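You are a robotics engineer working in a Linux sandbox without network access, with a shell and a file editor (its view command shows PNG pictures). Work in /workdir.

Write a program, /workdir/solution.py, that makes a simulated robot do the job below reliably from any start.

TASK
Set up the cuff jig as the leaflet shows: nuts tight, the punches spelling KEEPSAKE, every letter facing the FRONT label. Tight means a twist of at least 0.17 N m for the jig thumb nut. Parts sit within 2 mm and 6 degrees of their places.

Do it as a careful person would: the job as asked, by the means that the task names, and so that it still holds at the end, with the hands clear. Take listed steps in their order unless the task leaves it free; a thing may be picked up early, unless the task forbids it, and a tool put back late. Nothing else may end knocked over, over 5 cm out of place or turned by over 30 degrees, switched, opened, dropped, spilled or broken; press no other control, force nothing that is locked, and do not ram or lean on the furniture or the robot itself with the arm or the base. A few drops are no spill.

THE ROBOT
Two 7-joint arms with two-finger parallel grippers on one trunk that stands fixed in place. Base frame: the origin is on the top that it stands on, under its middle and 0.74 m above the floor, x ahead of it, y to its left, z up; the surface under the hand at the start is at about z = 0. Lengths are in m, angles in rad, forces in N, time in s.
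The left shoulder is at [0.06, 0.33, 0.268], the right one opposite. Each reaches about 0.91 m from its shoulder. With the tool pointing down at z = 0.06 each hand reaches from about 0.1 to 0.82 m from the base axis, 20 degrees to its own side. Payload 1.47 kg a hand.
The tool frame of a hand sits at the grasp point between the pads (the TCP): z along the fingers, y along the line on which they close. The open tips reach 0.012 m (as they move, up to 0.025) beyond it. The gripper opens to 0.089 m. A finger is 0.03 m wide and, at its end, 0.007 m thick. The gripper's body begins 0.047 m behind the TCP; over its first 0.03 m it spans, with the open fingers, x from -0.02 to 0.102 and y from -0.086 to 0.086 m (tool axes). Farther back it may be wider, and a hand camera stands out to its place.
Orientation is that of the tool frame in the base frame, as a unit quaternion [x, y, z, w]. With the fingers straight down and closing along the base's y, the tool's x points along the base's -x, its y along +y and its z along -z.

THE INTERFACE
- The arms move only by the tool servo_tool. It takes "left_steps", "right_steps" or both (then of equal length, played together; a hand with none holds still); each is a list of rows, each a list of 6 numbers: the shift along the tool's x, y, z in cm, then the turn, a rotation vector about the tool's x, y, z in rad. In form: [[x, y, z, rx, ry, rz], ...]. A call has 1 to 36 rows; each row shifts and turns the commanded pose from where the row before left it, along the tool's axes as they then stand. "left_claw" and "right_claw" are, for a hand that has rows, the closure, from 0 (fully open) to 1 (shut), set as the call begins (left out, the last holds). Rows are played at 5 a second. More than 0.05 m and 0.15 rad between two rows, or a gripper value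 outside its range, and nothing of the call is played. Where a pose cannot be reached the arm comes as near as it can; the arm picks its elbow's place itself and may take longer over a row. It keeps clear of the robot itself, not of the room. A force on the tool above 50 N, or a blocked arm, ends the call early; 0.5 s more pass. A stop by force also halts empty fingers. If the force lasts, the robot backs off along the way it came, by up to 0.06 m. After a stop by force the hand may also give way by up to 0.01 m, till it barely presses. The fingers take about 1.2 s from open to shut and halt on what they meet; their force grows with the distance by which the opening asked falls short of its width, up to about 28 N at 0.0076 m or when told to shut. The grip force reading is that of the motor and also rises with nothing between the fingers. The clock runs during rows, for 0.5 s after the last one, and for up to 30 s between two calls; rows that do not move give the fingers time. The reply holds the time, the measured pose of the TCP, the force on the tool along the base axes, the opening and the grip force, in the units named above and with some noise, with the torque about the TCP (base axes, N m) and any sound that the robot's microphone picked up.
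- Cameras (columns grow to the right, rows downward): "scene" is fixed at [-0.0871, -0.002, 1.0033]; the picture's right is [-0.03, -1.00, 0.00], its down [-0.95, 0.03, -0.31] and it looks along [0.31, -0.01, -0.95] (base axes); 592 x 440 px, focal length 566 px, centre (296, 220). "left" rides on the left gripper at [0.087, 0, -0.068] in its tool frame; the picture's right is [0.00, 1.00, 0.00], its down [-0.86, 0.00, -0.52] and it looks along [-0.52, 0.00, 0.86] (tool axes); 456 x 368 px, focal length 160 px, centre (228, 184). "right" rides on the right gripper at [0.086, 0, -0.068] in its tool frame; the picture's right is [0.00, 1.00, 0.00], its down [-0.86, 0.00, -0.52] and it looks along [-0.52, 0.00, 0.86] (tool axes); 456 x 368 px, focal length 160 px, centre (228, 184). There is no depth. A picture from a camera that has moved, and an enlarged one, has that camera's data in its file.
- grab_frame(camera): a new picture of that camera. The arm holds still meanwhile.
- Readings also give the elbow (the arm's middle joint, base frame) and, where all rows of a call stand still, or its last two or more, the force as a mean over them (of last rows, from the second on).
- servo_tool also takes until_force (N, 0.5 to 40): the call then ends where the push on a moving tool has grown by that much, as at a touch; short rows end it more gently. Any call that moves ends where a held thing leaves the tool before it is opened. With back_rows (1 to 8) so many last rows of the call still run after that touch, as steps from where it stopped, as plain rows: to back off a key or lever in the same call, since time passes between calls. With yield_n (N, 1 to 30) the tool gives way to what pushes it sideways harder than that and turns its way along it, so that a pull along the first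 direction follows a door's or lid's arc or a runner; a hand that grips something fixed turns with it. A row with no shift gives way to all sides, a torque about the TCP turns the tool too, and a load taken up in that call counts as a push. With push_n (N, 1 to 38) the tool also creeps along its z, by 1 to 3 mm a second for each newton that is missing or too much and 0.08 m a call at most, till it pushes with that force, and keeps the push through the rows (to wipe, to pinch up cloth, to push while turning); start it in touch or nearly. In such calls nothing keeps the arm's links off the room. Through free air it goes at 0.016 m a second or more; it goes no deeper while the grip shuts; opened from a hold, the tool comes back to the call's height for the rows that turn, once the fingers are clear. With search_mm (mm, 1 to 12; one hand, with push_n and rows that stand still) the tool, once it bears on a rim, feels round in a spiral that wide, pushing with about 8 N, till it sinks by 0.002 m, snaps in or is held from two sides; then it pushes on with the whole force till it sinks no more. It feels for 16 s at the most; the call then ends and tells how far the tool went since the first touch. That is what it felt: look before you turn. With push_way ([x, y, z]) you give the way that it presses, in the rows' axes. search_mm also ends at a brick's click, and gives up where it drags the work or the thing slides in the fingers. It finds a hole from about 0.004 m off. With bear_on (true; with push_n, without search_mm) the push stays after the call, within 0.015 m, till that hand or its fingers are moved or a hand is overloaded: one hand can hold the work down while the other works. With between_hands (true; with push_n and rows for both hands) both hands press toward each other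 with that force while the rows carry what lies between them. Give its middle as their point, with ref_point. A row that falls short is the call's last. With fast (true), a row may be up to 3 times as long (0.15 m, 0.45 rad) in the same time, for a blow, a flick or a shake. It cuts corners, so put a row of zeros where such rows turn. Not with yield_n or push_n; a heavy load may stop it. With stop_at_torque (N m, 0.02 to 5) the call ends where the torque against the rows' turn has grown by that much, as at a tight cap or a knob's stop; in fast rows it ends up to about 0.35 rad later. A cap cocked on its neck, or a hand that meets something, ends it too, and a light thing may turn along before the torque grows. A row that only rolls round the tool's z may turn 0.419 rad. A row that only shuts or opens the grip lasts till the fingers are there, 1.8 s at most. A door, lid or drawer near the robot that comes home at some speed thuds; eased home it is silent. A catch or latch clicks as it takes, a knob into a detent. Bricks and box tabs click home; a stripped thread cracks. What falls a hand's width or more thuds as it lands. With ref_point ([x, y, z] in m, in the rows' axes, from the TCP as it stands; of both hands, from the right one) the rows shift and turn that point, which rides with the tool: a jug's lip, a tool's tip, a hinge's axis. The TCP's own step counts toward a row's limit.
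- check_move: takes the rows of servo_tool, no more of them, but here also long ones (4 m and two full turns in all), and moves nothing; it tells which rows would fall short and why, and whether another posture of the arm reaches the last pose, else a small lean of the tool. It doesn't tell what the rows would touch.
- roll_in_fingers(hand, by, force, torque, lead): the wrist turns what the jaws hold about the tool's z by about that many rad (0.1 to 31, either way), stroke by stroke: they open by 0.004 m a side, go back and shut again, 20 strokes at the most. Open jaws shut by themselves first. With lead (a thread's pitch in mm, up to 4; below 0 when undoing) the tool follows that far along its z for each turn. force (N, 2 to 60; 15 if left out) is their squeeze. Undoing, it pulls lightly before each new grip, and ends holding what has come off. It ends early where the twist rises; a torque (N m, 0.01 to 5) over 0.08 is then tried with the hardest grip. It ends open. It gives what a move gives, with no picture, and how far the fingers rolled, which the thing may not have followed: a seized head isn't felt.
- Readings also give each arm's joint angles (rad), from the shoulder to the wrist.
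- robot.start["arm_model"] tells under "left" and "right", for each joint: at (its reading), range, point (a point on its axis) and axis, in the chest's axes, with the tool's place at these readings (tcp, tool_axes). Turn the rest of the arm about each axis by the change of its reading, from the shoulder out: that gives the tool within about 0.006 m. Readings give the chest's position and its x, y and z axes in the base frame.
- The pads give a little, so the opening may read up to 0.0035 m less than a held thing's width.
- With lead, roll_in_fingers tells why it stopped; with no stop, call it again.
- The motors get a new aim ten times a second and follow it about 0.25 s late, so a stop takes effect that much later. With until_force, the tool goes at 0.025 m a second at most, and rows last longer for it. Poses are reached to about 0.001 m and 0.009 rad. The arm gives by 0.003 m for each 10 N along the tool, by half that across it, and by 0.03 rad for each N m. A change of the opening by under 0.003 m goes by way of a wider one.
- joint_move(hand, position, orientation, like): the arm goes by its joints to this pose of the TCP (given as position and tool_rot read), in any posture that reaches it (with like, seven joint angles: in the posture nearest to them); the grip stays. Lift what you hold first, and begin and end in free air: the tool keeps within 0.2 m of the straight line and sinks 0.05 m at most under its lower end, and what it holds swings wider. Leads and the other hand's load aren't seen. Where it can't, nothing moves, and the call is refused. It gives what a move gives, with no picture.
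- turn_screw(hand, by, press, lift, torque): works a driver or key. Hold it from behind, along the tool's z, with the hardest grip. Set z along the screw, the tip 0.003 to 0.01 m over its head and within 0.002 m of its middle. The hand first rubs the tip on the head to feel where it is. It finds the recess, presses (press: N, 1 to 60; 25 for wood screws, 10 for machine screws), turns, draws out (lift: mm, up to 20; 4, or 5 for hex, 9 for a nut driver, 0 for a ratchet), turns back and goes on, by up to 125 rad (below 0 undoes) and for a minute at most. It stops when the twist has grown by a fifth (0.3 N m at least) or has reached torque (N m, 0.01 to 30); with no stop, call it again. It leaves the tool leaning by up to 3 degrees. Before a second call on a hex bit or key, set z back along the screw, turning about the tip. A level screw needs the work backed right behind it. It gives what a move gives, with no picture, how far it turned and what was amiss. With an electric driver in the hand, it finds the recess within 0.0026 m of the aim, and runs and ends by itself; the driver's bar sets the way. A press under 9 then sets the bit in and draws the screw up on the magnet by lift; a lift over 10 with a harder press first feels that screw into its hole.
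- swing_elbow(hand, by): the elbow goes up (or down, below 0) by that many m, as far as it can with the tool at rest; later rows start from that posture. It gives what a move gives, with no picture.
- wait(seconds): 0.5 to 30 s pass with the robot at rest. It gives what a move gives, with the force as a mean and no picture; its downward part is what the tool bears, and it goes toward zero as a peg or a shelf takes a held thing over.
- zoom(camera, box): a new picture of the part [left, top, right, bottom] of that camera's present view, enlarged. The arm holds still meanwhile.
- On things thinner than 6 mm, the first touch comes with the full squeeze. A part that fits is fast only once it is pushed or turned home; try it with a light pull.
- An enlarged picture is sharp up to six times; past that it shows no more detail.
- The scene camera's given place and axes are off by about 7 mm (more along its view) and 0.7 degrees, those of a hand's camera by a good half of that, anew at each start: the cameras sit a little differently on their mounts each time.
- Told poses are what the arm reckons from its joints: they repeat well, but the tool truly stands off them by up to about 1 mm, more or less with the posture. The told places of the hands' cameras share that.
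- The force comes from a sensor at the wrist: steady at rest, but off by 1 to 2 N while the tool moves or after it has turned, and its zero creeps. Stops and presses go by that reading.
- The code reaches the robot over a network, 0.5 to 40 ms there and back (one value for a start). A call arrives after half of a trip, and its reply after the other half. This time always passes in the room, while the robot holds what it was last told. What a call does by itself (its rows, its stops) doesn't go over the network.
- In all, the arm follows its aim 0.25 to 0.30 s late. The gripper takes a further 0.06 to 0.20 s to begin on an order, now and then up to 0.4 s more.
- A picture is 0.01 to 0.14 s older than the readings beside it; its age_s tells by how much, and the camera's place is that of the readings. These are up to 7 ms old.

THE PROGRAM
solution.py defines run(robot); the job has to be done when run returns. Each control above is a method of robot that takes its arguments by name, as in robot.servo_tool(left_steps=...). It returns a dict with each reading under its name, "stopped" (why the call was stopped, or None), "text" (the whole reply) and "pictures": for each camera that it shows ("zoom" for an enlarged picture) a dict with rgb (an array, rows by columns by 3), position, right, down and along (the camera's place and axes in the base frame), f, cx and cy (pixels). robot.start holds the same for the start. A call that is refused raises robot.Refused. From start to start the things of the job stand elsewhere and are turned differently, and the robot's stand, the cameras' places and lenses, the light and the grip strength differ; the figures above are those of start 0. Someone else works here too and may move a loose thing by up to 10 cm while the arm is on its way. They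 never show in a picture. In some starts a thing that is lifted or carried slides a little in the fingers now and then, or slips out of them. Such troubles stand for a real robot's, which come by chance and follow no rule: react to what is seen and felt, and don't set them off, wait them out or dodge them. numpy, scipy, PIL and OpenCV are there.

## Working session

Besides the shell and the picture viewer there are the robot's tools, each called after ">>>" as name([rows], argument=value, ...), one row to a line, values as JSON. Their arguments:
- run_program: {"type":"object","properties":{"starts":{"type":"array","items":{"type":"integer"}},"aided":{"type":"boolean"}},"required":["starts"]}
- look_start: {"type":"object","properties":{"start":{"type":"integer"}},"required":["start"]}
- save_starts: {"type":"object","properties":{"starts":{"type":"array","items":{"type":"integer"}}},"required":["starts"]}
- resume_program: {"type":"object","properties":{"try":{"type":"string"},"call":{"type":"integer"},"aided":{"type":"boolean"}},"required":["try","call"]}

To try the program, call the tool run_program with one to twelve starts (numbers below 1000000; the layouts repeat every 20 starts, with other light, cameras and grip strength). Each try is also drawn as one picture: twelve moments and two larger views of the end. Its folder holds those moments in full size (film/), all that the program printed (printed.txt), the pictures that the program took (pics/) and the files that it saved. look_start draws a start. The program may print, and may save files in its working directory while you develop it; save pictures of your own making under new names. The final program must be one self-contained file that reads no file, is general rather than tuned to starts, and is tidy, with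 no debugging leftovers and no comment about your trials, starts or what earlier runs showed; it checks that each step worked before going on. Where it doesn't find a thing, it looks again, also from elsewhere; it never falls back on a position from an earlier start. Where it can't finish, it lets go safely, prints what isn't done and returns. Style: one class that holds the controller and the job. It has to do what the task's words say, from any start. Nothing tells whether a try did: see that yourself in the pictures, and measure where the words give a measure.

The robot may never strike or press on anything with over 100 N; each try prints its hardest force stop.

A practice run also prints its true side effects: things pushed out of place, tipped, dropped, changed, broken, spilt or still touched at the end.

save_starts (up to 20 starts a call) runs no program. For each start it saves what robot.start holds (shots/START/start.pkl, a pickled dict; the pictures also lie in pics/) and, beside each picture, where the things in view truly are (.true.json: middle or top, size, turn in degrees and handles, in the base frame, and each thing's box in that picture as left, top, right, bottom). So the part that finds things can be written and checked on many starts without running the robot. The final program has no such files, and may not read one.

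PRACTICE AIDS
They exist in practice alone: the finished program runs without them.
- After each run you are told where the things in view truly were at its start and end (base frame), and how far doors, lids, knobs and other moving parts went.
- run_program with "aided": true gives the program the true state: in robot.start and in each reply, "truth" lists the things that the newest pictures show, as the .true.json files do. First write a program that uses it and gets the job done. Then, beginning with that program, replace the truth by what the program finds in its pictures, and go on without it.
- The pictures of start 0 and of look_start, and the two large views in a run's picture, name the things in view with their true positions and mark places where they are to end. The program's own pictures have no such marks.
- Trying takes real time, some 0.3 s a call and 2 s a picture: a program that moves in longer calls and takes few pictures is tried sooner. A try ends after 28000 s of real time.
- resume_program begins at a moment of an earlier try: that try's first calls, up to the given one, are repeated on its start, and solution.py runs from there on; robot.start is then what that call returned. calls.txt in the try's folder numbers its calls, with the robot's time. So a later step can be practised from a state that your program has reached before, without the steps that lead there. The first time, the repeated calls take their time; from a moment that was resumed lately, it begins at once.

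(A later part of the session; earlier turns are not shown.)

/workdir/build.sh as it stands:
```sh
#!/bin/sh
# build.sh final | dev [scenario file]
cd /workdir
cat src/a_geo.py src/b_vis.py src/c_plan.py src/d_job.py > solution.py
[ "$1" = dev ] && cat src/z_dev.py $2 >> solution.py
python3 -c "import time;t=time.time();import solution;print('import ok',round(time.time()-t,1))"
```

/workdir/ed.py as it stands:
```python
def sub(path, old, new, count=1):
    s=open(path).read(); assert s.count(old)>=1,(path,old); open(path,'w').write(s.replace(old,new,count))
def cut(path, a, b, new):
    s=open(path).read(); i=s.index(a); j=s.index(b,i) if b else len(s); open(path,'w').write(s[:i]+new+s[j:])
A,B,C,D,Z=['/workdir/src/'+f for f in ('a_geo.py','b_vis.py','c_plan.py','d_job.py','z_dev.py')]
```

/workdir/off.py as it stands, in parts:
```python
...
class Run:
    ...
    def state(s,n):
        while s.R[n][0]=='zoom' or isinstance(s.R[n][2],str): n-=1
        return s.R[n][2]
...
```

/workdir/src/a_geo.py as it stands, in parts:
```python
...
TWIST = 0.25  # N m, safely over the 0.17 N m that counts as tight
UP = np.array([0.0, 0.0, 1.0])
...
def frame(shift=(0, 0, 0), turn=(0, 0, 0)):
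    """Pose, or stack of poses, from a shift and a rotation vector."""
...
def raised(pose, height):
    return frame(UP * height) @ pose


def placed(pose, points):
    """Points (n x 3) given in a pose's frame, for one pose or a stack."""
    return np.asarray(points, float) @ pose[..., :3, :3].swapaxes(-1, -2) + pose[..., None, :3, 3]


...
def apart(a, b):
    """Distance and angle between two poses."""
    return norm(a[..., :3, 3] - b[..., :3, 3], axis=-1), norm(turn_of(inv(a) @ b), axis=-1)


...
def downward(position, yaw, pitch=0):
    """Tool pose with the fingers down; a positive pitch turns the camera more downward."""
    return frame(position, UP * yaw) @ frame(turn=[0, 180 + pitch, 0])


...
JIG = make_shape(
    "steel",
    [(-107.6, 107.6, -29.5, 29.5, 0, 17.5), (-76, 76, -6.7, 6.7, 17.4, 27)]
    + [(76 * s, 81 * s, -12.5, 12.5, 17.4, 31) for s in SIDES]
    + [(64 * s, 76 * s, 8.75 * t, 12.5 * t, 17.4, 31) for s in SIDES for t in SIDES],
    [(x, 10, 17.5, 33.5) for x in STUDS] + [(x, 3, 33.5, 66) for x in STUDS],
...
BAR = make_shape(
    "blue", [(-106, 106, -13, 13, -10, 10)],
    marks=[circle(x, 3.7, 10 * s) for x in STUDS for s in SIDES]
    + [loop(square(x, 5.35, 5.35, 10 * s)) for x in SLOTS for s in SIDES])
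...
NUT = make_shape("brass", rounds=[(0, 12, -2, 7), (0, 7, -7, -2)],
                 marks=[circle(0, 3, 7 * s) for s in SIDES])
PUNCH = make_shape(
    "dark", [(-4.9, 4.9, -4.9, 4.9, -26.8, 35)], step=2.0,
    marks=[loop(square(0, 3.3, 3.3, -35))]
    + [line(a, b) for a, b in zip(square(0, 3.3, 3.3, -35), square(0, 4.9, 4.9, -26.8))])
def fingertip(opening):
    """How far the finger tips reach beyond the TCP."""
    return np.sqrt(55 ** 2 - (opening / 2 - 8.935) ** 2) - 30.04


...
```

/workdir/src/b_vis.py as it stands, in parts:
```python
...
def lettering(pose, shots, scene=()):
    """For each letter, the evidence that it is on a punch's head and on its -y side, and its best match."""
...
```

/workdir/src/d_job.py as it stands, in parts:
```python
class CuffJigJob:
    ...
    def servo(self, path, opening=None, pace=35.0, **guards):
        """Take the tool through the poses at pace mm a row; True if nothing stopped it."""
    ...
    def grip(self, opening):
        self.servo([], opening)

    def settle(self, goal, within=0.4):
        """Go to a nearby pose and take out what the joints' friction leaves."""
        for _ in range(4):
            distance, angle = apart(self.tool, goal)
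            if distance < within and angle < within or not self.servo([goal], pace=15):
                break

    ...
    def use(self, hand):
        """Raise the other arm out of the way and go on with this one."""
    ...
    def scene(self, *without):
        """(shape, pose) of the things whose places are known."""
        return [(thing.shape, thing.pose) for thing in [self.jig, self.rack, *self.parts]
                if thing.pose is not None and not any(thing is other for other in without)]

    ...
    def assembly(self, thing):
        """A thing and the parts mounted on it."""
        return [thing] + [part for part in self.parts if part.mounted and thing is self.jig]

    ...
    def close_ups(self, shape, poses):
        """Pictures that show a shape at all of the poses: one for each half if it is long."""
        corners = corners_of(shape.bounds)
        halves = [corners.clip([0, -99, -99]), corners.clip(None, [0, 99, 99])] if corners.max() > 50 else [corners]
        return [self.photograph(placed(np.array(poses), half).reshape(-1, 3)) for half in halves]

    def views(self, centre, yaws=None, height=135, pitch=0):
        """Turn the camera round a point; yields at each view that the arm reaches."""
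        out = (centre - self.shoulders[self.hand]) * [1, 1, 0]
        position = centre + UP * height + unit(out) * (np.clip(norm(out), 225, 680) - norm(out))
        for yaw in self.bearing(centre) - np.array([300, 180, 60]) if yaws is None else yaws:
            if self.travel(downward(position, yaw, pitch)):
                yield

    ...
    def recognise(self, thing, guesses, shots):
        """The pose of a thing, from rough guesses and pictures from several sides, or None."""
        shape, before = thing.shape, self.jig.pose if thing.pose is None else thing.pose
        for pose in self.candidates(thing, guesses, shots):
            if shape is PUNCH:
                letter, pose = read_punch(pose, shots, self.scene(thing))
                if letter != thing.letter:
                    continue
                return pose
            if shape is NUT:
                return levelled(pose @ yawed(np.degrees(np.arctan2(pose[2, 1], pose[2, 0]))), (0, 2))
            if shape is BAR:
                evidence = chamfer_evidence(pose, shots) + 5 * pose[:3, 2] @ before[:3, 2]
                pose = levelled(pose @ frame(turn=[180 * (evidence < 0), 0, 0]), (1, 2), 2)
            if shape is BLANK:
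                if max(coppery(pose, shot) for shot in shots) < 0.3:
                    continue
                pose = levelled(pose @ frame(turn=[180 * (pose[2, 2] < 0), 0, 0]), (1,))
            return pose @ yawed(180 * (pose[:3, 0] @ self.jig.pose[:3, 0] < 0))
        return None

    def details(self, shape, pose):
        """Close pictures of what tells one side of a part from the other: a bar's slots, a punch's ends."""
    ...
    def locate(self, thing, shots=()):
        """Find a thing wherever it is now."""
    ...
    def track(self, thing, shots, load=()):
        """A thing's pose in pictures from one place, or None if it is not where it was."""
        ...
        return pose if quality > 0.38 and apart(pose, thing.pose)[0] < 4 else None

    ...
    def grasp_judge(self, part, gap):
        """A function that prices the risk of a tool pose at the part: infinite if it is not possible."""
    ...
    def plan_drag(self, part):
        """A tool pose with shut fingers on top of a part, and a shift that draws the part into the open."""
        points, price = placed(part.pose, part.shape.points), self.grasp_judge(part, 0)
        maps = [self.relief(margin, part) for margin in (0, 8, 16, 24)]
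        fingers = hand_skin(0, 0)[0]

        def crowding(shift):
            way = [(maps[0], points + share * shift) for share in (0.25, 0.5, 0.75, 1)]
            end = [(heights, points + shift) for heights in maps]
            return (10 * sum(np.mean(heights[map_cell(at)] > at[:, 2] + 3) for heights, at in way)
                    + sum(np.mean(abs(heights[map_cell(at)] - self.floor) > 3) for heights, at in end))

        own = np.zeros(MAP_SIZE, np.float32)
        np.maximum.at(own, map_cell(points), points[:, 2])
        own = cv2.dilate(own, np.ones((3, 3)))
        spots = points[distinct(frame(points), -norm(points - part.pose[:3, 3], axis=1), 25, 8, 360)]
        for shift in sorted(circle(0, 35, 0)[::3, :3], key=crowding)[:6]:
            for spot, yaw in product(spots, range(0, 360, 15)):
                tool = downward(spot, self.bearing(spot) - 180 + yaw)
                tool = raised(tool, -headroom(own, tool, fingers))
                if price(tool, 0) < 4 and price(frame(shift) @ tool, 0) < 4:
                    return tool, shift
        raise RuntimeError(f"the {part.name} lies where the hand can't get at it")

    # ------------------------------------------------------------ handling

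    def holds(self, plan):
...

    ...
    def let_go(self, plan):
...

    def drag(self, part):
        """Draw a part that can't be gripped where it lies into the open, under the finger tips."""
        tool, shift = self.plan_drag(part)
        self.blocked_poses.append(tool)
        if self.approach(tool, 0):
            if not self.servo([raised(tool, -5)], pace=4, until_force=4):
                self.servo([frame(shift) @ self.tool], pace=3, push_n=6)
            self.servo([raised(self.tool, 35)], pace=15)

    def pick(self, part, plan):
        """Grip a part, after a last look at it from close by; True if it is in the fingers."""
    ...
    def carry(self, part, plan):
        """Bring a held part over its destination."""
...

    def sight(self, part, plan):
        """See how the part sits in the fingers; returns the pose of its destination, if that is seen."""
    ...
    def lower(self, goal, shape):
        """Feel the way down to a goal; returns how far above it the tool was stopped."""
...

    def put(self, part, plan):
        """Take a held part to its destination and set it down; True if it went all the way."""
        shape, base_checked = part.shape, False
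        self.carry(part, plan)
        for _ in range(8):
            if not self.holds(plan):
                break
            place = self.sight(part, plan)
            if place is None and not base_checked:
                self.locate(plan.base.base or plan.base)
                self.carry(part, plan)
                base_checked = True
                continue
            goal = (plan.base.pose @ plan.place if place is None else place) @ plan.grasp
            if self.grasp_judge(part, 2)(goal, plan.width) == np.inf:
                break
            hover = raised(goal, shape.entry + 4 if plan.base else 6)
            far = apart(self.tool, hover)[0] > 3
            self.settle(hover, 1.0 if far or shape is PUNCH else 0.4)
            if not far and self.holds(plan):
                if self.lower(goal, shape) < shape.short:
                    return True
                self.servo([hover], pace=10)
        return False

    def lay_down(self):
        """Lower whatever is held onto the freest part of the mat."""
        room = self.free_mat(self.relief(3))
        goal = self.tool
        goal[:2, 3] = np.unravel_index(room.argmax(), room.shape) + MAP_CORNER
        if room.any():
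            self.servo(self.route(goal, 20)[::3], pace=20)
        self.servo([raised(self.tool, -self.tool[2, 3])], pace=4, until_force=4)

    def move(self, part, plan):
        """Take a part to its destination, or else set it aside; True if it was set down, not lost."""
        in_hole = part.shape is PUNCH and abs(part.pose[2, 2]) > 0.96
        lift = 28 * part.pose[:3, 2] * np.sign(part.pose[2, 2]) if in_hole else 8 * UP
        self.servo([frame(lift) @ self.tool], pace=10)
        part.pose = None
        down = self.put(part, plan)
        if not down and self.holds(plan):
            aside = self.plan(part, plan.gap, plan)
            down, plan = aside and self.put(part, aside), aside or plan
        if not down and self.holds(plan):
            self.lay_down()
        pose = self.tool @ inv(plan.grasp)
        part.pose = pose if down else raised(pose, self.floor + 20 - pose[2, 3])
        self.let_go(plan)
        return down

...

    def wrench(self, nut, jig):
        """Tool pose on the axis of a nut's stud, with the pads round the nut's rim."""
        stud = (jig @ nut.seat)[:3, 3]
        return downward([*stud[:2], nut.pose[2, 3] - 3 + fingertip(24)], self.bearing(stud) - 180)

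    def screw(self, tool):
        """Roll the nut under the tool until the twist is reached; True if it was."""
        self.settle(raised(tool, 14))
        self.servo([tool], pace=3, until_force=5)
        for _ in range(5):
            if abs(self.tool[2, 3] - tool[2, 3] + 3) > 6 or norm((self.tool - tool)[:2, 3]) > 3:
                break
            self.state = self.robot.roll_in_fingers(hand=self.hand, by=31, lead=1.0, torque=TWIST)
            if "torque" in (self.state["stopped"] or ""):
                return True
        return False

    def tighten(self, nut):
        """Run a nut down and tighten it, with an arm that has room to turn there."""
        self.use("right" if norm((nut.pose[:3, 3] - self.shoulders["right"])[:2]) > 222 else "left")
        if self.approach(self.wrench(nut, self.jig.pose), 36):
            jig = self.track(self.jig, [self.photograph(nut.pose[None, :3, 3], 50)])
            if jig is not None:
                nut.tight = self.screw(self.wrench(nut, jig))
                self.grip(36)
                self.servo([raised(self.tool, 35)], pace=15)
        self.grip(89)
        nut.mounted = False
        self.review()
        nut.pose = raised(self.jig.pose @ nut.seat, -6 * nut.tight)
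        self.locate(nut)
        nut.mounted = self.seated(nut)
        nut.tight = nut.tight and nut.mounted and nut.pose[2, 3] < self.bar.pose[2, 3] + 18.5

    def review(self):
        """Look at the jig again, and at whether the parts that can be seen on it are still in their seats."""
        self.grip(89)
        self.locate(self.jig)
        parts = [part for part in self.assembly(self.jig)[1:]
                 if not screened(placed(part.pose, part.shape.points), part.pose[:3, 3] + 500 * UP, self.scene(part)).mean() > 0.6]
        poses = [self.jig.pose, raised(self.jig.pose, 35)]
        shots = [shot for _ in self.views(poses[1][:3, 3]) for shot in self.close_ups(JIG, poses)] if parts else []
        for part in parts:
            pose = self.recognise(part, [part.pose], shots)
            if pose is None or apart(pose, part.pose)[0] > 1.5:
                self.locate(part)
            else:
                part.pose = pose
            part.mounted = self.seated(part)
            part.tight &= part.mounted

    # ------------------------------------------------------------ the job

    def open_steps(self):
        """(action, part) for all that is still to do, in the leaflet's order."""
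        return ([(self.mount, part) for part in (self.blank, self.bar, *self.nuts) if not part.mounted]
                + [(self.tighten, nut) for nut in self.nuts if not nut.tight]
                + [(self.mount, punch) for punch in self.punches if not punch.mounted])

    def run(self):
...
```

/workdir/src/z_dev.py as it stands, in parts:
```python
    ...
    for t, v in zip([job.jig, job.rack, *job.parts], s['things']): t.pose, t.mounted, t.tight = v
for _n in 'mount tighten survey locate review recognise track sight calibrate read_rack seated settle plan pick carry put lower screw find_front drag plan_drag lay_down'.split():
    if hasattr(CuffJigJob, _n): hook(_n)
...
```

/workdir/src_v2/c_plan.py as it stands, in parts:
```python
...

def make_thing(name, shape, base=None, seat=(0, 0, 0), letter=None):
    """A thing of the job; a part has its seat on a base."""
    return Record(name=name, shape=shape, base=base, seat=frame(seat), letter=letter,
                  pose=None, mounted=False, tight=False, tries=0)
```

```bash
cd /workdir && grep -h -E "roll_|screw|>> tighten" runs/013_start{0,1,3,5,15,17}/log.txt | sed -E 's/ +/ /g; s/ q \[[^]]*\]//; s/.head pan, tilt.: \[[^]]*\],?//; s/the twist.*for/TORQUE/' | cut -c1-200
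```

```text
>> tighten left nut call 184
 . 194 roll_ r t 389.3 [199.4 -28.6 94. 44.8 0.6 -0.1] w 36.0 F [0.4, 0.5, -0.2] T [-0.08, 0.07, 0.02] {'fingers rolled': 19.199, 'strokes': 7}
 . 195 roll_ r t 467.1 [200.3 -28.1 91.1 71.3 0.6 0.6] w 35.2 F [0.1, 0.3, 0.1] T [-0.04, 0.02, 0.01] TORQUE {'fingers rolled': 18.274, 'strokes': 8}
 screw [199.5 -28.7 96.8 151.7 97. -0. ] -> True cpu 0.1
>> tighten right nut call 220
>> tighten left nut call 197
 . 207 roll_ r t 409.2 [200.1 22.1 94. 97.7 -0.6 -0.4] w 36.7 F [0.0, -0.2, 0.2] T [0.03, 0.01, 0.02] {'fingers rolled': 18.326, 'strokes': 7}
 . 208 roll_ r t 470.6 [200.1 22. 90.3 87.2 -0.6 -0.7] w 36.7 F [0.3, 0.3, -0.2] T [-0.04, 0.03, 0.02] {'fingers rolled': 15.882, 'strokes': 6}
 . 209 roll_ r t 503.4 [ 200.5 22.1 88.3 -156.9 1.1 -0. ] w 36.0 F [0.1, -0.1, -0.5] T [0.01, 0.03, -0.01] TORQUE {'fingers rolled': 3.892, 'strokes': 4}
 screw [200.3 21.6 96.4 149. 101. -0. ] -> True cpu 0.1
>> tighten right nut call 234
>> tighten left nut call 427
 . 437 roll_ r t 735.0 [199.6 -28.6 91.8 44.8 -0.4 0.7] w 36.0 F [-0.7, -0.3, 1.8] T [0.04, -0.1, 0.0] {'fingers rolled': 19.199, 'strokes': 7}
 . 438 roll_ r t 795.1 [199.6 -28.3 88.5 44. -1. 0.3] w 34.8 F [-0.7, -0.4, 1.7] T [0.05, -0.1, 0.0] {'fingers rolled': 15.708, 'strokes': 6}
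 . 439 roll_ r t 836.5 [ 199.2 -28. 87.5 -167. 0.6 -0.4] w 34.8 F [0.7, 0.2, -0.2] T [-0.03, 0.11, 0.0] TORQUE {'fingers rolled': 3.176, 'strokes': 5}
 screw [199.7 -27.5 96.4 151.6 97. -0. ] -> True cpu 0.2
>> tighten right nut call 464
>> tighten left nut call 194
 . 204 roll_ r t 398.8 [200.2 23.1 93. 98. -0.3 0.5] w 36.4 F [-0.1, -0.3, -0.2] T [0.05, -0.01, 0.01] { 'fingers rolled': 18.326, 'strokes': 7}
 . 205 roll_ r t 458.5 [200.1 22.6 88.3 87.7 -0.6 -0.1] w 35.7 F [-0.5, 0.0, -0.2] T [0.0, -0.06, 0.01] { 'fingers rolled': 15.882, 'strokes': 6}
 . 206 roll_ r t 501.2 [200.4 21.4 87.7 -45.5 0.6 0.2] w 34.7 F [-0.7, -0.3, -0.4] T [0.05, -0.09, 0.01] TORQUE { 'fingers rolled': 4.154, 'strokes': 5}
 screw [199.9 21.9 96.3 148.9 101.1 -0. ] -> True cpu 0.2
>> tighten right nut call 231
 . 252 roll_ l t 636.7 [ 200.6 -161.8 93. -84.6 0.6 -0.5] w 36.4 F [-1.4, -1.1, 1.2] T [0.0, -0.14, -0.12] { 'fingers rolled': 19.024, 'strokes': 7}
 . 253 roll_ l t 696.3 [ 200.3 -162.3 88.7 -84.9 1.2 0.3] w 35.7 F [-1.3, -0.7, 1.1] T [-0.05, -0.14, -0.13] { 'fingers rolled': 15.708, 'strokes': 6}
 screw [ 200.2 -162.6 98.3 -143.7 108.5 0. ] -> False cpu 0.1
>> tighten right nut call 280
 . 290 roll_ l t 776.3 [ 200.7 -162.4 89.4 101. -0.2 -0.1] w 36.0 F [0.1, 0.0, 0.0] T [0.0, 0.03, 0.0] TORQUE { 'fingers rolled': 4.241, 'strokes': 4}
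 screw [ 200.3 -162.1 91.6 -143.7 108.4 0. ] -> True cpu 0.0
>> tighten left nut call 181
 . 191 roll_ r t 373.4 [200.3 -27.5 92.1 44.7 -0.1 -0.3] w 34.7 F [-0.3, 0.1, -0.8] T [-0.03, -0.06, 0.0] {'fingers rolled': 19.199, 'strokes': 7}
 . 192 roll_ r t 433.9 [199.7 -27.2 89.9 44.4 0.5 -0. ] w 34.7 F [-0.3, 0.0, -0.7] T [0.0, -0.06, 0.0] {'fingers rolled': 15.708, 'strokes': 6}
 . 193 roll_ r t 467.1 [ 199.5 -28.3 88.2 -150.7 -0.2 0.4] w 34.7 F [0.2, 0.3, 0.6] T [-0.03, 0.02, 0.01] TORQUE {'fingers rolled': 3.176, 'strokes': 4}
 screw [199.4 -28.7 95.9 151.7 96.9 -0. ] -> True cpu 0.2
>> tighten right nut call 218
>> tighten left nut call 186
 . 196 roll_ r t 391.2 [199.4 -28.7 93.1 44.6 0.5 -0.4] w 36.5 F [-1.0, 0.3, -0.2] T [-0.05, -0.17, 0.01] {'fingers rolled': 19.199, 'strokes': 7}
 . 197 roll_ r t 450.8 [200.5 -28.2 90.5 44.3 0.6 0.5] w 35.2 F [-0.3, 1.0, 0.3] T [-0.14, -0.06, 0.01] {'fingers rolled': 15.708, 'strokes': 6}
 . 198 roll_ r t 482.9 [ 200.1 -28.5 90.4 -149.5 -0.1 -0.3] w 35.2 F [0.3, -0.2, 0.1] T [0.02, 0.05, 0.0] TORQUE {'fingers rolled': 3.194, 'strokes': 4}
 screw [199.6 -28.8 96.1 151.7 96.9 -0. ] -> True cpu 0.2
>> tighten right nut call 223
```

```bash
cd /workdir && cat > e1.py <<'E'
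from ed import *
sub(D,'''        """A tool pose with shut fingers on top of a part, and a shift that draws the part into the open."""''',
'''        """A tool pose with shut fingers on a lying part and a shift that draws it into the open, or None."""
        if part.pose[2, 3] > self.floor + 24:
            return None''')
sub(D,'''        raise RuntimeError(f"the {part.name} lies where the hand can't get at it")

    # ---''','''        return None

    # ---''')
sub(D,'''    def drag(self, part):
        """Draw a part that can't be gripped where it lies into the open, under the finger tips."""
        tool, shift = self.plan_drag(part)
''','''    def drag(self, tool, shift):
        """Draw a part that can't be gripped where it lies into the open, under the finger tips."""
''')
cut(D,'    def put(','    def lay_down','''    def put(self, part, plan):
        """Take a held part to its destination and set it down; returns its pose if it went all the way."""
        shape, base_checked = part.shape, False
        self.carry(part, plan)
        for _ in range(8):
            if not self.holds(plan):
                break
            place = self.sight(part, plan)
            if place is None and not base_checked:
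                self.locate(plan.base.base or plan.base)
                self.carry(part, plan)
                base_checked = True
                continue
            place = plan.base.pose @ plan.place if place is None else place
            goal = place @ plan.grasp
            if self.grasp_judge(part, 2)(goal, plan.width) == np.inf:
                break
            hover = raised(goal, shape.entry + 4 if plan.base else 6)
            far = apart(self.tool, hover)[0] > 3
            self.settle(hover, 1.0 if far or shape is PUNCH else 0.4)
            if not far and self.holds(plan):
                if self.lower(goal, shape) < shape.short:
                    return place
                self.servo([hover], pace=10)
        return None

''')
cut(D,'        down = self.put(part, plan)','    def wrench','''        place = self.put(part, plan)
        if place is None and self.holds(plan):
            aside = self.plan(part, plan.gap, plan)
            place, plan = aside and self.put(part, aside), aside or plan
        if place is None and self.holds(plan):
            self.lay_down()
        lost = self.tool @ inv(plan.grasp)
        part.pose = raised(lost, self.floor + 20 - lost[2, 3]) if place is None else place
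        self.let_go(plan)
        return place is not None

    def seated(self, part):
        """Whether the part's last seen pose is its seat, where studs, stops or a slot leave it hardly any play."""
        off = inv(part.base.pose @ part.seat) @ part.pose
        aside, height, turn = norm(off[:2, 3]), off[2, 3], apart(off, part.shape.alike)[1].min()
        if part.shape is NUT:
            return aside < 2.5 and -9 < height < 3 and off[2, 2] > 0.99
        if part.shape is PUNCH:
            return aside < 3 and -4 < height < 2.5 and turn < 15
        return aside < 2.2 and -4 < height + abs(off[2, 0]) * part.shape.bounds[0, 1] < 1.8 and turn < 6

    def fetch(self, part):
        """Move a part once, with the right arm if that can get at it; False if it was lost on the way."""
        for hand in ("right", "left"):
            self.use(hand)
            plan = self.plan(part, 4.5) or self.plan(part, 2)
            if plan:
                return not self.pick(part, plan) or self.move(part, plan)
            pull = self.plan_drag(part)
            if pull:
                self.drag(*pull)
                return True
        raise RuntimeError(f"the {part.name} lies where the hands can't get at it")

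    def glimpsed(self, punch):
        """Whether a picture from where the hand is shows a punch and its letter at the expected pose."""
        shots = self.close_ups(PUNCH, [punch.pose])
        pose = self.track(punch, shots)
        return pose is not None and lettering(pose, shots, self.scene(punch))[punch.letter][1] > 0.7

    def mount(self, part):
        """Make one move that brings a part towards its seat, and see what came of it."""
        if part.pose is None:
            self.locate(part)
        kept = self.fetch(part)
        if not (part.shape is PUNCH and self.seated(part) and self.glimpsed(part)):
            self.grip(89)
            self.locate(part)
            if not kept or apart(part.pose, part.base.pose @ part.seat)[0] < 8 and not self.seated(part):
                self.review()
        part.mounted = self.seated(part)

''')
cut(D,'    def screw','    def tighten','''    def screw(self, tool):
        """Roll the nut under the tool down its 1 mm thread until the twist is reached; True if it was."""
        self.settle(raised(tool, 14))
        self.servo([tool], pace=3, until_force=5)
        lowest = placed(self.bar.pose, BAR.points)[:, 2].max() + fingertip(24) + 3.5
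        for _ in range(5):
            if apart(self.tool, tool)[0] > 4:
                break
            self.state = self.robot.roll_in_fingers(hand=self.hand, by=31, lead=1.0, torque=TWIST)
            if "torque" in (self.state["stopped"] or ""):
                return True
            tool[:3, :3] = downward(UP, np.degrees(np.arctan2(-self.tool[0, 1], self.tool[1, 1])))[:3, :3]
            tool[2, 3] = max(tool[2, 3] - self.state["fingers rolled"] / (2 * np.pi), lowest)
            self.settle(tool, 1.2)
        return False

''')
cut(D,'    def review','    # ------------------------------------------------------------ the job','''    def loose_parts(self):
        """The mounted parts that could still leave their seats."""
        covered = [self.blank] * self.bar.mounted + [self.bar] * any(nut.mounted for nut in self.nuts)
        return [part for part in self.assembly(self.jig)[1:] if not part.tight and part not in covered]

    def review(self):
        """Look at the jig again, and at whether the parts on it are still in their seats."""
        self.grip(89)
        self.locate(self.jig)
        parts, poses = self.loose_parts(), [self.jig.pose, raised(self.jig.pose, 35)]
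        shots = [shot for _ in self.views(poses[1][:3, 3]) for shot in self.close_ups(JIG, poses)] if parts else []
        for part in parts:
            pose = self.recognise(part, [part.pose], shots)
            part.pose = part.pose if pose is None else pose
            if pose is None or not self.seated(part):
                self.locate(part)
            part.mounted = self.seated(part)

''')
cut(C,'def make_thing',None,'''def make_thing(name, shape, base=None, seat=(0, 0, 0), letter=None):
    """A thing of the job; a part has its seat on a base."""
    return Record(name=name, shape=shape, base=base, seat=frame(seat), letter=letter,
                  pose=None, mounted=False, tight=False, tries=0)


''')
sub(D,"if thing.pose is not None and not any(thing is other for other in without)]","if thing.pose is not None and thing not in without]")
sub(Z,"seated settle","seated glimpsed settle")
E
python3 e1.py; python3 - <<'E'
from types import SimpleNamespace as R
import numpy as np
a=R(name='a',p=np.eye(4)); b=R(name='b',p=np.eye(4)); print(a in [b], a in [b,a], a in (None,))
E
./build.sh dev; sed -n '/def run(self)/,$p' src/d_job.py
```

```text
False True False
import ok 0.7
    def run(self):
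        try:
            self.use("right")
            self.survey()
            self.work()
        except (RuntimeError, self.robot.Refused) as trouble:
            print(f"Stopped: {trouble}. Not done:",
                  ", ".join(f"{action.__name__} {part.name}" for action, part in self.open_steps()))
            if len(self.load):
                self.lay_down()
                self.grip(self.opening + 10)
        self.withdraw()

    def work(self):
        while self.open_steps():
            action, part = self.open_steps()[0]
            part.tries += 1
            if part.tries > 14:
                raise RuntimeError(f"too many tries with the {part.name}")
            action(part)
            if not self.open_steps():
                self.review()


def run(robot):
    CuffJigJob(robot).run()
```

>>> run_program(starts=[10,20,21,22,25,31,32,33], aided=true)

```text
start 10: the program ran to its end; ended at 617 s after 299 calls; force stops 0; side effects: none; picture: runs/014_start10/film.png
truly, at the start (base frame, m): copper cuff blank middle [0.335, -0.12, 0.021], turned -90.0 degrees; blue guide bar middle [0.359, -0.37, 0.023], turned 79.0 degrees; cuff punch middle [0.26, 0.113, 0.047], turned -90.0 degrees; cuff punch middle [0.2, 0.147, 0.047], turned -90.0 degrees; cuff punch middle [0.26, 0.045, 0.047], turned -90.0 degrees; cuff punch middle [0.2, 0.079, 0.047], turned -90.0 degrees; cuff punch middle [0.26, 0.147, 0.047], turned -90.0 degrees; cuff punch middle [0.2, 0.113, 0.047], turned -90.0 degrees; cuff punch middle [0.2, 0.045, 0.047], turned -90.0 degrees; cuff punch middle [0.26, 0.079, 0.047], turned -90.0 degrees; jig thumb nut middle [0.235, -0.29, 0.015], turned -90.0 degrees; jig thumb nut middle [0.223, -0.368, 0.015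], turned -51.0 degrees; cuff jig leaflet middle [0.548, -0.116, 0.133], turned -90.0 degrees; grey work board middle [0.275, -0.12, 0.015], turned -90.0 degrees; cuff jig middle [0.2, -0.12, 0.042], turned -90.0 degrees
truly, at the end (base frame, m): copper cuff blank middle [0.2, -0.119, 0.036], turned -90.0 degrees; blue guide bar middle [0.2, -0.12, 0.052], turned 90.0 degrees; cuff punch middle [0.26, 0.113, 0.047], turned -90.0 degrees; cuff punch middle [0.2, 0.147, 0.047], turned -90.0 degrees; cuff punch middle [0.26, 0.045, 0.047], turned -90.0 degrees; cuff punch middle [0.2, 0.079, 0.047], turned -90.0 degrees; cuff punch middle [0.26, 0.147, 0.047], turned -90.0 degrees; cuff punch middle [0.2, 0.113, 0.047], turned -90.0 degrees; cuff punch middle [0.2, 0.045, 0.047], turned -90.0 degrees; cuff punch middle [0.26, 0.079, 0.047], turned -90.0 degrees; jig thumb nut middle [0.199, -0.028, 0.069], turned -47.0 degrees; jig thumb nut middle [0.2, -0.212, 0.075], turned 11.0 degrees; cuff jig middle [0.2, -0.12, 0.042], turned -90.0 degrees; grey work board middle [0.275, -0.12, 0.015], turned -90.0 degrees; cuff jig leaflet middle [0.548, -0.116, 0.133], turned -90.0 degrees
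in g
    out = f(self, *a, **k)
  File "solution.py", line 1480, in tighten
    self.review()
    ~~~~~~~~~~~^^
  File "solution.py", line 1596, in g
    out = f(self, *a, **k)
  File "solution.py", line 1495, in review
    parts, poses = self.loose_parts(), [self.jig.pose, raised(self.jig.pose, 35)]
                   ~~~~~~~~~~~~~~~~^^
  File "solution.py", line 1488, in loose_parts
    covered = [self.blank] * self.bar.mounted + [self.bar] * any(nut.mounted for nut in self.nuts)
              ~~~~~~~~~~~~~^~~~~~~~~~~~~~~~~~
TypeError: can't multiply sequence by non-int of type 'numpy.bool'

start 20: the program ran to its end; ended at 498 s after 210 calls; force stops 0; side effects: none; picture: runs/014_start20/film.png
truly, at the start (base frame, m): copper cuff blank middle [0.335, -0.12, 0.021], turned -90.0 degrees; blue guide bar middle [0.315, -0.356, 0.018], turned -71.0 degrees; cuff punch middle [0.26, 0.113, 0.047], turned -90.0 degrees; cuff punch middle [0.2, 0.147, 0.047], turned -90.0 degrees; cuff punch middle [0.26, 0.045, 0.047], turned -90.0 degrees; cuff punch middle [0.2, 0.079, 0.047], turned -90.0 degrees; cuff punch middle [0.26, 0.147, 0.047], turned -90.0 degrees; cuff punch middle [0.2, 0.113, 0.047], turned -90.0 degrees; cuff punch middle [0.2, 0.045, 0.047], turned -90.0 degrees; cuff punch middle [0.26, 0.079, 0.047], turned -90.0 degrees; jig thumb nut middle [0.235, -0.29, 0.015], turned -90.0 degrees; jig thumb nut middle [0.235, -0.355, 0.015], turned -90.0 degrees; cuff jig leaflet middle [0.542, -0.069, 0.133], turned -89.0 degrees; grey work board middle [0.275, -0.12, 0.015], turned -90.0 degrees; cuff jig middle [0.2, -0.12, 0.042], turned -90.0 degrees
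truly, at the end (base frame, m): copper cuff blank middle [0.199, -0.119, 0.036], turned -90.0 degrees; blue guide bar middle [0.2, -0.12, 0.052], turned -90.0 degrees; cuff punch middle [0.26, 0.113, 0.047], turned -90.0 degrees; cuff punch middle [0.2, 0.147, 0.047], turned -90.0 degrees; cuff punch middle [0.26, 0.045, 0.047], turned -90.0 degrees; cuff punch middle [0.2, 0.079, 0.047], turned -90.0 degrees; cuff punch middle [0.26, 0.147, 0.047], turned -90.0 degrees; cuff punch middle [0.2, 0.113, 0.047], turned -90.0 degrees; cuff punch middle [0.2, 0.045, 0.047], turned -90.0 degrees; cuff punch middle [0.26, 0.079, 0.047], turned -90.0 degrees; jig thumb nut middle [0.2, -0.028, 0.069], turned 164.0 degrees; jig thumb nut middle [0.2, -0.212, 0.075], turned -60.0 degrees; cuff jig middle [0.2, -0.12, 0.042], turned -90.0 degrees; grey work board middle [0.275, -0.12, 0.015], turned -90.0 degrees; cuff jig leaflet middle [0.542, -0.069, 0.133], turned -89.0 degrees
in g
    out = f(self, *a, **k)
  File "solution.py", line 1480, in tighten
    self.review()
    ~~~~~~~~~~~^^
  File "solution.py", line 1596, in g
    out = f(self, *a, **k)
  File "solution.py", line 1495, in review
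    parts, poses = self.loose_parts(), [self.jig.pose, raised(self.jig.pose, 35)]
                   ~~~~~~~~~~~~~~~~^^
  File "solution.py", line 1488, in loose_parts
    covered = [self.blank] * self.bar.mounted + [self.bar] * any(nut.mounted for nut in self.nuts)
              ~~~~~~~~~~~~~^~~~~~~~~~~~~~~~~~
TypeError: can't multiply sequence by non-int of type 'numpy.bool'

start 21: the program ran to its end; ended at 528 s after 222 calls; force stops 0; side effects: none; picture: runs/014_start21/film.png
truly, at the start (base frame, m): copper cuff blank middle [0.335, -0.07, 0.021], turned -90.0 degrees; blue guide bar middle [0.39, -0.25, 0.026], turned -90.0 degrees; cuff punch middle [0.26, 0.163, 0.047], turned -90.0 degrees; cuff punch middle [0.2, 0.197, 0.047], turned -90.0 degrees; cuff punch middle [0.26, 0.095, 0.047], turned -90.0 degrees; cuff punch middle [0.2, 0.129, 0.047], turned -90.0 degrees; cuff punch middle [0.26, 0.197, 0.047], turned -90.0 degrees; cuff punch middle [0.2, 0.163, 0.047], turned -90.0 degrees; cuff punch middle [0.2, 0.095, 0.047], turned -90.0 degrees; cuff punch middle [0.26, 0.129, 0.047], turned -90.0 degrees; jig thumb nut middle [0.235, -0.24, 0.015], turned -90.0 degrees; jig thumb nut middle [0.235, -0.305, 0.015], turned -90.0 degrees; cuff jig leaflet middle [0.539, -0.059, 0.133], turned -89.0 degrees; grey work board middle [0.275, -0.07, 0.015], turned -90.0 degrees; cuff jig middle [0.2, -0.07, 0.042], turned -90.0 degrees
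truly, at the end (base frame, m): copper cuff blank middle [0.199, -0.069, 0.036], turned 90.0 degrees; blue guide bar middle [0.2, -0.07, 0.052], turned -90.0 degrees; cuff punch middle [0.26, 0.163, 0.047], turned -90.0 degrees; cuff punch middle [0.2, 0.197, 0.047], turned -90.0 degrees; cuff punch middle [0.26, 0.095, 0.047], turned -90.0 degrees; cuff punch middle [0.2, 0.129, 0.047], turned -90.0 degrees; cuff punch middle [0.26, 0.197, 0.047], turned -90.0 degrees; cuff punch middle [0.2, 0.163, 0.047], turned -90.0 degrees; cuff punch middle [0.2, 0.095, 0.047], turned -90.0 degrees; cuff punch middle [0.26, 0.129, 0.047], turned -90.0 degrees; jig thumb nut middle [0.2, -0.162, 0.075], turned 33.0 degrees; jig thumb nut middle [0.199, 0.022, 0.069], turned 4.0 degrees; cuff jig middle [0.199, -0.07, 0.042], turned -90.0 degrees; grey work board middle [0.275, -0.07, 0.015], turned -90.0 degrees; cuff jig leaflet middle [0.539, -0.059, 0.133], turned -89.0 degrees
in g
    out = f(self, *a, **k)
  File "solution.py", line 1480, in tighten
    self.review()
    ~~~~~~~~~~~^^
  File "solution.py", line 1596, in g
    out = f(self, *a, **k)
  File "solution.py", line 1495, in review
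    parts, poses = self.loose_parts(), [self.jig.pose, raised(self.jig.pose, 35)]
                   ~~~~~~~~~~~~~~~~^^
  File "solution.py", line 1488, in loose_parts
    covered = [self.blank] * self.bar.mounted + [self.bar] * any(nut.mounted for nut in self.nuts)
              ~~~~~~~~~~~~~^~~~~~~~~~~~~~~~~~
TypeError: can't multiply sequence by non-int of type 'numpy.bool'

start 22: the program ran to its end; ended at 786 s after 446 calls; force stops 0; side effects: none; picture: runs/014_start22/film.png
truly, at the start (base frame, m): copper cuff blank middle [0.335, -0.12, 0.021], turned -90.0 degrees; blue guide bar middle [0.352, -0.399, 0.018], turned -90.0 degrees; cuff punch middle [0.26, 0.113, 0.047], turned -90.0 degrees; cuff punch middle [0.2, 0.147, 0.047], turned -90.0 degrees; cuff punch middle [0.26, 0.045, 0.047], turned -90.0 degrees; cuff punch middle [0.2, 0.079, 0.047], turned -90.0 degrees; cuff punch middle [0.26, 0.147, 0.047], turned -90.0 degrees; cuff punch middle [0.2, 0.113, 0.047], turned -90.0 degrees; cuff punch middle [0.2, 0.045, 0.047], turned -90.0 degrees; cuff punch middle [0.26, 0.079, 0.047], turned -90.0 degrees; jig thumb nut middle [0.221, -0.291, 0.015], turned -64.0 degrees; jig thumb nut middle [0.235, -0.355, 0.015], turned -90.0 degrees; cuff jig leaflet middle [0.536, -0.106, 0.133], turned -91.0 degrees; grey work board middle [0.275, -0.12, 0.015], turned -90.0 degrees; cuff jig middle [0.2, -0.12, 0.042], turned -90.0 degrees
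truly, at the end (base frame, m): copper cuff blank middle [0.2, -0.12, 0.036], turned -90.0 degrees; blue guide bar middle [0.2, -0.121, 0.052], turned 90.0 degrees; cuff punch middle [0.26, 0.113, 0.047], turned -90.0 degrees; cuff punch middle [0.2, 0.147, 0.047], turned -90.0 degrees; cuff punch middle [0.26, 0.045, 0.047], turned -90.0 degrees; cuff punch middle [0.2, 0.079, 0.047], turned -90.0 degrees; cuff punch middle [0.26, 0.147, 0.047], turned -90.0 degrees; cuff punch middle [0.2, 0.113, 0.047], turned -90.0 degrees; cuff punch middle [0.2, 0.045, 0.047], turned -90.0 degrees; cuff punch middle [0.26, 0.079, 0.047], turned -90.0 degrees; jig thumb nut middle [0.2, -0.212, 0.075], turned -41.0 degrees; jig thumb nut middle [0.2, -0.028, 0.069], turned -100.0 degrees; cuff jig middle [0.2, -0.12, 0.042], turned -90.0 degrees; grey work board middle [0.275, -0.12, 0.015], turned -90.0 degrees; cuff jig leaflet middle [0.536, -0.106, 0.133], turned -91.0 degrees
in g
    out = f(self, *a, **k)
  File "solution.py", line 1480, in tighten
    self.review()
    ~~~~~~~~~~~^^
  File "solution.py", line 1596, in g
    out = f(self, *a, **k)
  File "solution.py", line 1495, in review
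    parts, poses = self.loose_parts(), [self.jig.pose, raised(self.jig.pose, 35)]
                   ~~~~~~~~~~~~~~~~^^
  File "solution.py", line 1488, in loose_parts
    covered = [self.blank] * self.bar.mounted + [self.bar] * any(nut.mounted for nut in self.nuts)
              ~~~~~~~~~~~~~^~~~~~~~~~~~~~~~~~
TypeError: can't multiply sequence by non-int of type 'numpy.bool'

start 25: the program ran to its end; ended at 518 s after 222 calls; force stops 0; side effects: none; picture: runs/014_start25/film.png
truly, at the start (base frame, m): copper cuff blank middle [0.335, -0.07, 0.021], turned -90.0 degrees; blue guide bar middle [0.355, -0.317, 0.022], turned -68.0 degrees; cuff punch middle [0.26, 0.163, 0.047], turned -90.0 degrees; cuff punch middle [0.26, 0.095, 0.047], turned -90.0 degrees; cuff punch middle [0.26, 0.197, 0.047], turned -90.0 degrees; cuff punch middle [0.26, 0.129, 0.047], turned -90.0 degrees; jig thumb nut middle [0.248, -0.212, 0.015], turned 152.0 degrees; jig thumb nut middle [0.235, -0.305, 0.015], turned -90.0 degrees; cuff jig leaflet middle [0.548, -0.033, 0.133], turned -91.0 degrees; grey work board middle [0.275, -0.07, 0.015], turned -90.0 degrees; cuff jig middle [0.2, -0.07, 0.042], turned -90.0 degrees
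truly, at the end (base frame, m): copper cuff blank middle [0.199, -0.07, 0.036], turned 90.0 degrees; blue guide bar middle [0.199, -0.071, 0.052], turned 90.0 degrees; cuff punch middle [0.26, 0.163, 0.047], turned -90.0 degrees; cuff punch middle [0.2, 0.197, 0.047], turned -90.0 degrees; cuff punch middle [0.26, 0.095, 0.047], turned -90.0 degrees; cuff punch middle [0.2, 0.129, 0.047], turned -90.0 degrees; cuff punch middle [0.26, 0.197, 0.047], turned -90.0 degrees; cuff punch middle [0.2, 0.163, 0.047], turned -90.0 degrees; cuff punch middle [0.2, 0.095, 0.047], turned -90.0 degrees; cuff punch middle [0.26, 0.129, 0.047], turned -90.0 degrees; jig thumb nut middle [0.198, 0.022, 0.069], turned -47.0 degrees; jig thumb nut middle [0.2, -0.162, 0.075], turned -109.0 degrees; cuff jig middle [0.199, -0.07, 0.042], turned -90.0 degrees; grey work board middle [0.275, -0.07, 0.015], turned -90.0 degrees; cuff jig leaflet middle [0.548, -0.033, 0.133], turned -91.0 degrees
in g
    out = f(self, *a, **k)
  File "solution.py", line 1480, in tighten
    self.review()
    ~~~~~~~~~~~^^
  File "solution.py", line 1596, in g
    out = f(self, *a, **k)
  File "solution.py", line 1495, in review
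    parts, poses = self.loose_parts(), [self.jig.pose, raised(self.jig.pose, 35)]
                   ~~~~~~~~~~~~~~~~^^
  File "solution.py", line 1488, in loose_parts
    covered = [self.blank] * self.bar.mounted + [self.bar] * any(nut.mounted for nut in self.nuts)
              ~~~~~~~~~~~~~^~~~~~~~~~~~~~~~~~
TypeError: can't multiply sequence by non-int of type 'numpy.bool'

start 31: the program ran to its end; ended at 522 s after 207 calls; force stops 0; side effects: none; picture: runs/014_start31/film.png
truly, at the start (base frame, m): copper cuff blank middle [0.435, -0.07, 0.021], turned -90.0 degrees; blue guide bar middle [0.481, -0.295, 0.025], turned -111.0 degrees; cuff punch middle [0.36, 0.163, 0.047], turned -90.0 degrees; cuff punch middle [0.3, 0.197, 0.047], turned -90.0 degrees; cuff punch middle [0.36, 0.095, 0.047], turned -90.0 degrees; cuff punch middle [0.3, 0.129, 0.047], turned -90.0 degrees; cuff punch middle [0.36, 0.197, 0.047], turned -90.0 degrees; cuff punch middle [0.3, 0.163, 0.047], turned -90.0 degrees; cuff punch middle [0.3, 0.095, 0.047], turned -90.0 degrees; cuff punch middle [0.36, 0.129, 0.047], turned -90.0 degrees; jig thumb nut middle [0.345, -0.248, 0.015], turned -36.0 degrees; jig thumb nut middle [0.335, -0.305, 0.015], turned -90.0 degrees; cuff jig middle [0.3, -0.07, 0.042], turned -90.0 degrees; grey work board middle [0.375, -0.07, 0.015], turned -90.0 degrees; cuff jig leaflet middle [0.642, -0.07, 0.133], turned -90.0 degrees
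truly, at the end (base frame, m): copper cuff blank middle [0.299, -0.07, 0.036], turned -90.0 degrees; blue guide bar middle [0.3, -0.07, 0.052], turned 90.0 degrees; cuff punch middle [0.36, 0.163, 0.047], turned -90.0 degrees; cuff punch middle [0.3, 0.197, 0.047], turned -90.0 degrees; cuff punch middle [0.36, 0.095, 0.047], turned -90.0 degrees; cuff punch middle [0.3, 0.129, 0.047], turned -90.0 degrees; cuff punch middle [0.36, 0.197, 0.047], turned -90.0 degrees; cuff punch middle [0.3, 0.163, 0.047], turned -90.0 degrees; cuff punch middle [0.3, 0.095, 0.047], turned -90.0 degrees; cuff punch middle [0.36, 0.129, 0.047], turned -90.0 degrees; jig thumb nut middle [0.299, -0.162, 0.075], turned -158.0 degrees; jig thumb nut middle [0.3, 0.022, 0.069], turned 160.0 degrees; cuff jig middle [0.299, -0.07, 0.042], turned -90.0 degrees; grey work board middle [0.375, -0.07, 0.015], turned -90.0 degrees; cuff jig leaflet middle [0.642, -0.07, 0.133], turned -90.0 degrees
in g
    out = f(self, *a, **k)
  File "solution.py", line 1480, in tighten
    self.review()
    ~~~~~~~~~~~^^
  File "solution.py", line 1596, in g
    out = f(self, *a, **k)
  File "solution.py", line 1495, in review
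    parts, poses = self.loose_parts(), [self.jig.pose, raised(self.jig.pose, 35)]
                   ~~~~~~~~~~~~~~~~^^
  File "solution.py", line 1488, in loose_parts
    covered = [self.blank] * self.bar.mounted + [self.bar] * any(nut.mounted for nut in self.nuts)
              ~~~~~~~~~~~~~^~~~~~~~~~~~~~~~~~
TypeError: can't multiply sequence by non-int of type 'numpy.bool'

start 32: the program ran to its end; ended at 285 s after 164 calls; force stops 0; side effects: none; picture: runs/014_start32/film.png
truly, at the start (base frame, m): copper cuff blank middle [0.435, -0.02, 0.021], turned -90.0 degrees; blue guide bar middle [0.49, -0.2, 0.026], turned -90.0 degrees; cuff punch middle [0.36, 0.213, 0.047], turned -90.0 degrees; cuff punch middle [0.3, 0.247, 0.047], turned -90.0 degrees; cuff punch middle [0.36, 0.145, 0.047], turned -90.0 degrees; cuff punch middle [0.3, 0.179, 0.047], turned -90.0 degrees; cuff punch middle [0.36, 0.247, 0.047], turned -90.0 degrees; cuff punch middle [0.3, 0.213, 0.047], turned -90.0 degrees; cuff punch middle [0.3, 0.145, 0.047], turned -90.0 degrees; cuff punch middle [0.36, 0.179, 0.047], turned -90.0 degrees; jig thumb nut middle [0.349, -0.205, 0.015], turned -50.0 degrees; jig thumb nut middle [0.349, -0.269, 0.015], turned -13.0 degrees; cuff jig leaflet middle [0.642, -0.02, 0.133], turned -90.0 degrees; grey work board middle [0.375, -0.02, 0.015], turned -90.0 degrees; cuff jig middle [0.3, -0.02, 0.042], turned -90.0 degrees
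truly, at the end (base frame, m): copper cuff blank middle [0.3, -0.02, 0.036], turned -90.0 degrees; blue guide bar middle [0.3, -0.021, 0.052], turned -90.0 degrees; cuff punch middle [0.36, 0.213, 0.047], turned -90.0 degrees; cuff punch middle [0.3, 0.247, 0.047], turned -90.0 degrees; cuff punch middle [0.36, 0.145, 0.047], turned -90.0 degrees; cuff punch middle [0.3, 0.179, 0.047], turned -90.0 degrees; cuff punch middle [0.36, 0.247, 0.047], turned -90.0 degrees; cuff punch middle [0.3, 0.213, 0.047], turned -90.0 degrees; cuff punch middle [0.3, 0.145, 0.047], turned -90.0 degrees; cuff punch middle [0.36, 0.179, 0.047], turned -90.0 degrees; jig thumb nut middle [0.349, -0.205, 0.015], turned -50.0 degrees; jig thumb nut middle [0.349, -0.269, 0.015], turned -14.0 degrees; cuff jig middle [0.3, -0.02, 0.042], turned -90.0 degrees; grey work board middle [0.375, -0.02, 0.015], turned -90.0 degrees; cuff jig leaflet middle [0.642, -0.02, 0.133], turned -90.0 degrees
, in g
    out = f(self, *a, **k)
  File "solution.py", line 1445, in mount
    self.review()
    ~~~~~~~~~~~^^
  File "solution.py", line 1596, in g
    out = f(self, *a, **k)
  File "solution.py", line 1495, in review
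    parts, poses = self.loose_parts(), [self.jig.pose, raised(self.jig.pose, 35)]
                   ~~~~~~~~~~~~~~~~^^
  File "solution.py", line 1488, in loose_parts
    covered = [self.blank] * self.bar.mounted + [self.bar] * any(nut.mounted for nut in self.nuts)
              ~~~~~~~~~~~~~^~~~~~~~~~~~~~~~~~
TypeError: can't multiply sequence by non-int of type 'numpy.bool'

start 33: the program ran to its end; ended at 534 s after 235 calls; force stops 0; side effects: none; picture: runs/014_start33/film.png
truly, at the start (base frame, m): copper cuff blank middle [0.385, -0.12, 0.021], turned -90.0 degrees; blue guide bar middle [0.325, -0.103, 0.018], turned 84.0 degrees; cuff punch middle [0.31, 0.113, 0.047], turned -90.0 degrees; cuff punch middle [0.25, 0.147, 0.047], turned -90.0 degrees; cuff punch middle [0.31, 0.045, 0.047], turned -90.0 degrees; cuff punch middle [0.25, 0.079, 0.047], turned -90.0 degrees; cuff punch middle [0.31, 0.147, 0.047], turned -90.0 degrees; cuff punch middle [0.25, 0.113, 0.047], turned -90.0 degrees; cuff punch middle [0.25, 0.045, 0.047], turned -90.0 degrees; cuff punch middle [0.31, 0.079, 0.047], turned -90.0 degrees; jig thumb nut middle [0.285, -0.29, 0.015], turned -90.0 degrees; jig thumb nut middle [0.285, -0.355, 0.015], turned -90.0 degrees; cuff jig leaflet middle [0.592, -0.137, 0.133], turned -90.0 degrees; grey work board middle [0.325, -0.12, 0.015], turned -90.0 degrees; cuff jig middle [0.25, -0.12, 0.042], turned -90.0 degrees
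truly, at the end (base frame, m): copper cuff blank middle [0.251, -0.119, 0.036], turned 90.0 degrees; blue guide bar middle [0.25, -0.12, 0.052], turned -90.0 degrees; cuff punch middle [0.31, 0.113, 0.047], turned -90.0 degrees; cuff punch middle [0.25, 0.147, 0.047], turned -90.0 degrees; cuff punch middle [0.31, 0.045, 0.047], turned -90.0 degrees; cuff punch middle [0.25, 0.079, 0.047], turned -90.0 degrees; cuff punch middle [0.31, 0.147, 0.047], turned -90.0 degrees; cuff punch middle [0.25, 0.113, 0.047], turned -90.0 degrees; cuff punch middle [0.25, 0.045, 0.047], turned -90.0 degrees; cuff punch middle [0.31, 0.079, 0.047], turned -90.0 degrees; jig thumb nut middle [0.25, -0.212, 0.075], turned 69.0 degrees; jig thumb nut middle [0.25, -0.028, 0.069], turned 156.0 degrees; cuff jig middle [0.25, -0.12, 0.042], turned -90.0 degrees; grey work board middle [0.325, -0.12, 0.015], turned -90.0 degrees; cuff jig leaflet middle [0.592, -0.137, 0.133], turned -90.0 degrees
in g
    out = f(self, *a, **k)
  File "solution.py", line 1480, in tighten
    self.review()
    ~~~~~~~~~~~^^
  File "solution.py", line 1596, in g
    out = f(self, *a, **k)
  File "solution.py", line 1495, in review
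    parts, poses = self.loose_parts(), [self.jig.pose, raised(self.jig.pose, 35)]
                   ~~~~~~~~~~~~~~~~^^
  File "solution.py", line 1488, in loose_parts
    covered = [self.blank] * self.bar.mounted + [self.bar] * any(nut.mounted for nut in self.nuts)
              ~~~~~~~~~~~~~^~~~~~~~~~~~~~~~~~
TypeError: can't multiply sequence by non-int of type 'numpy.bool'
```

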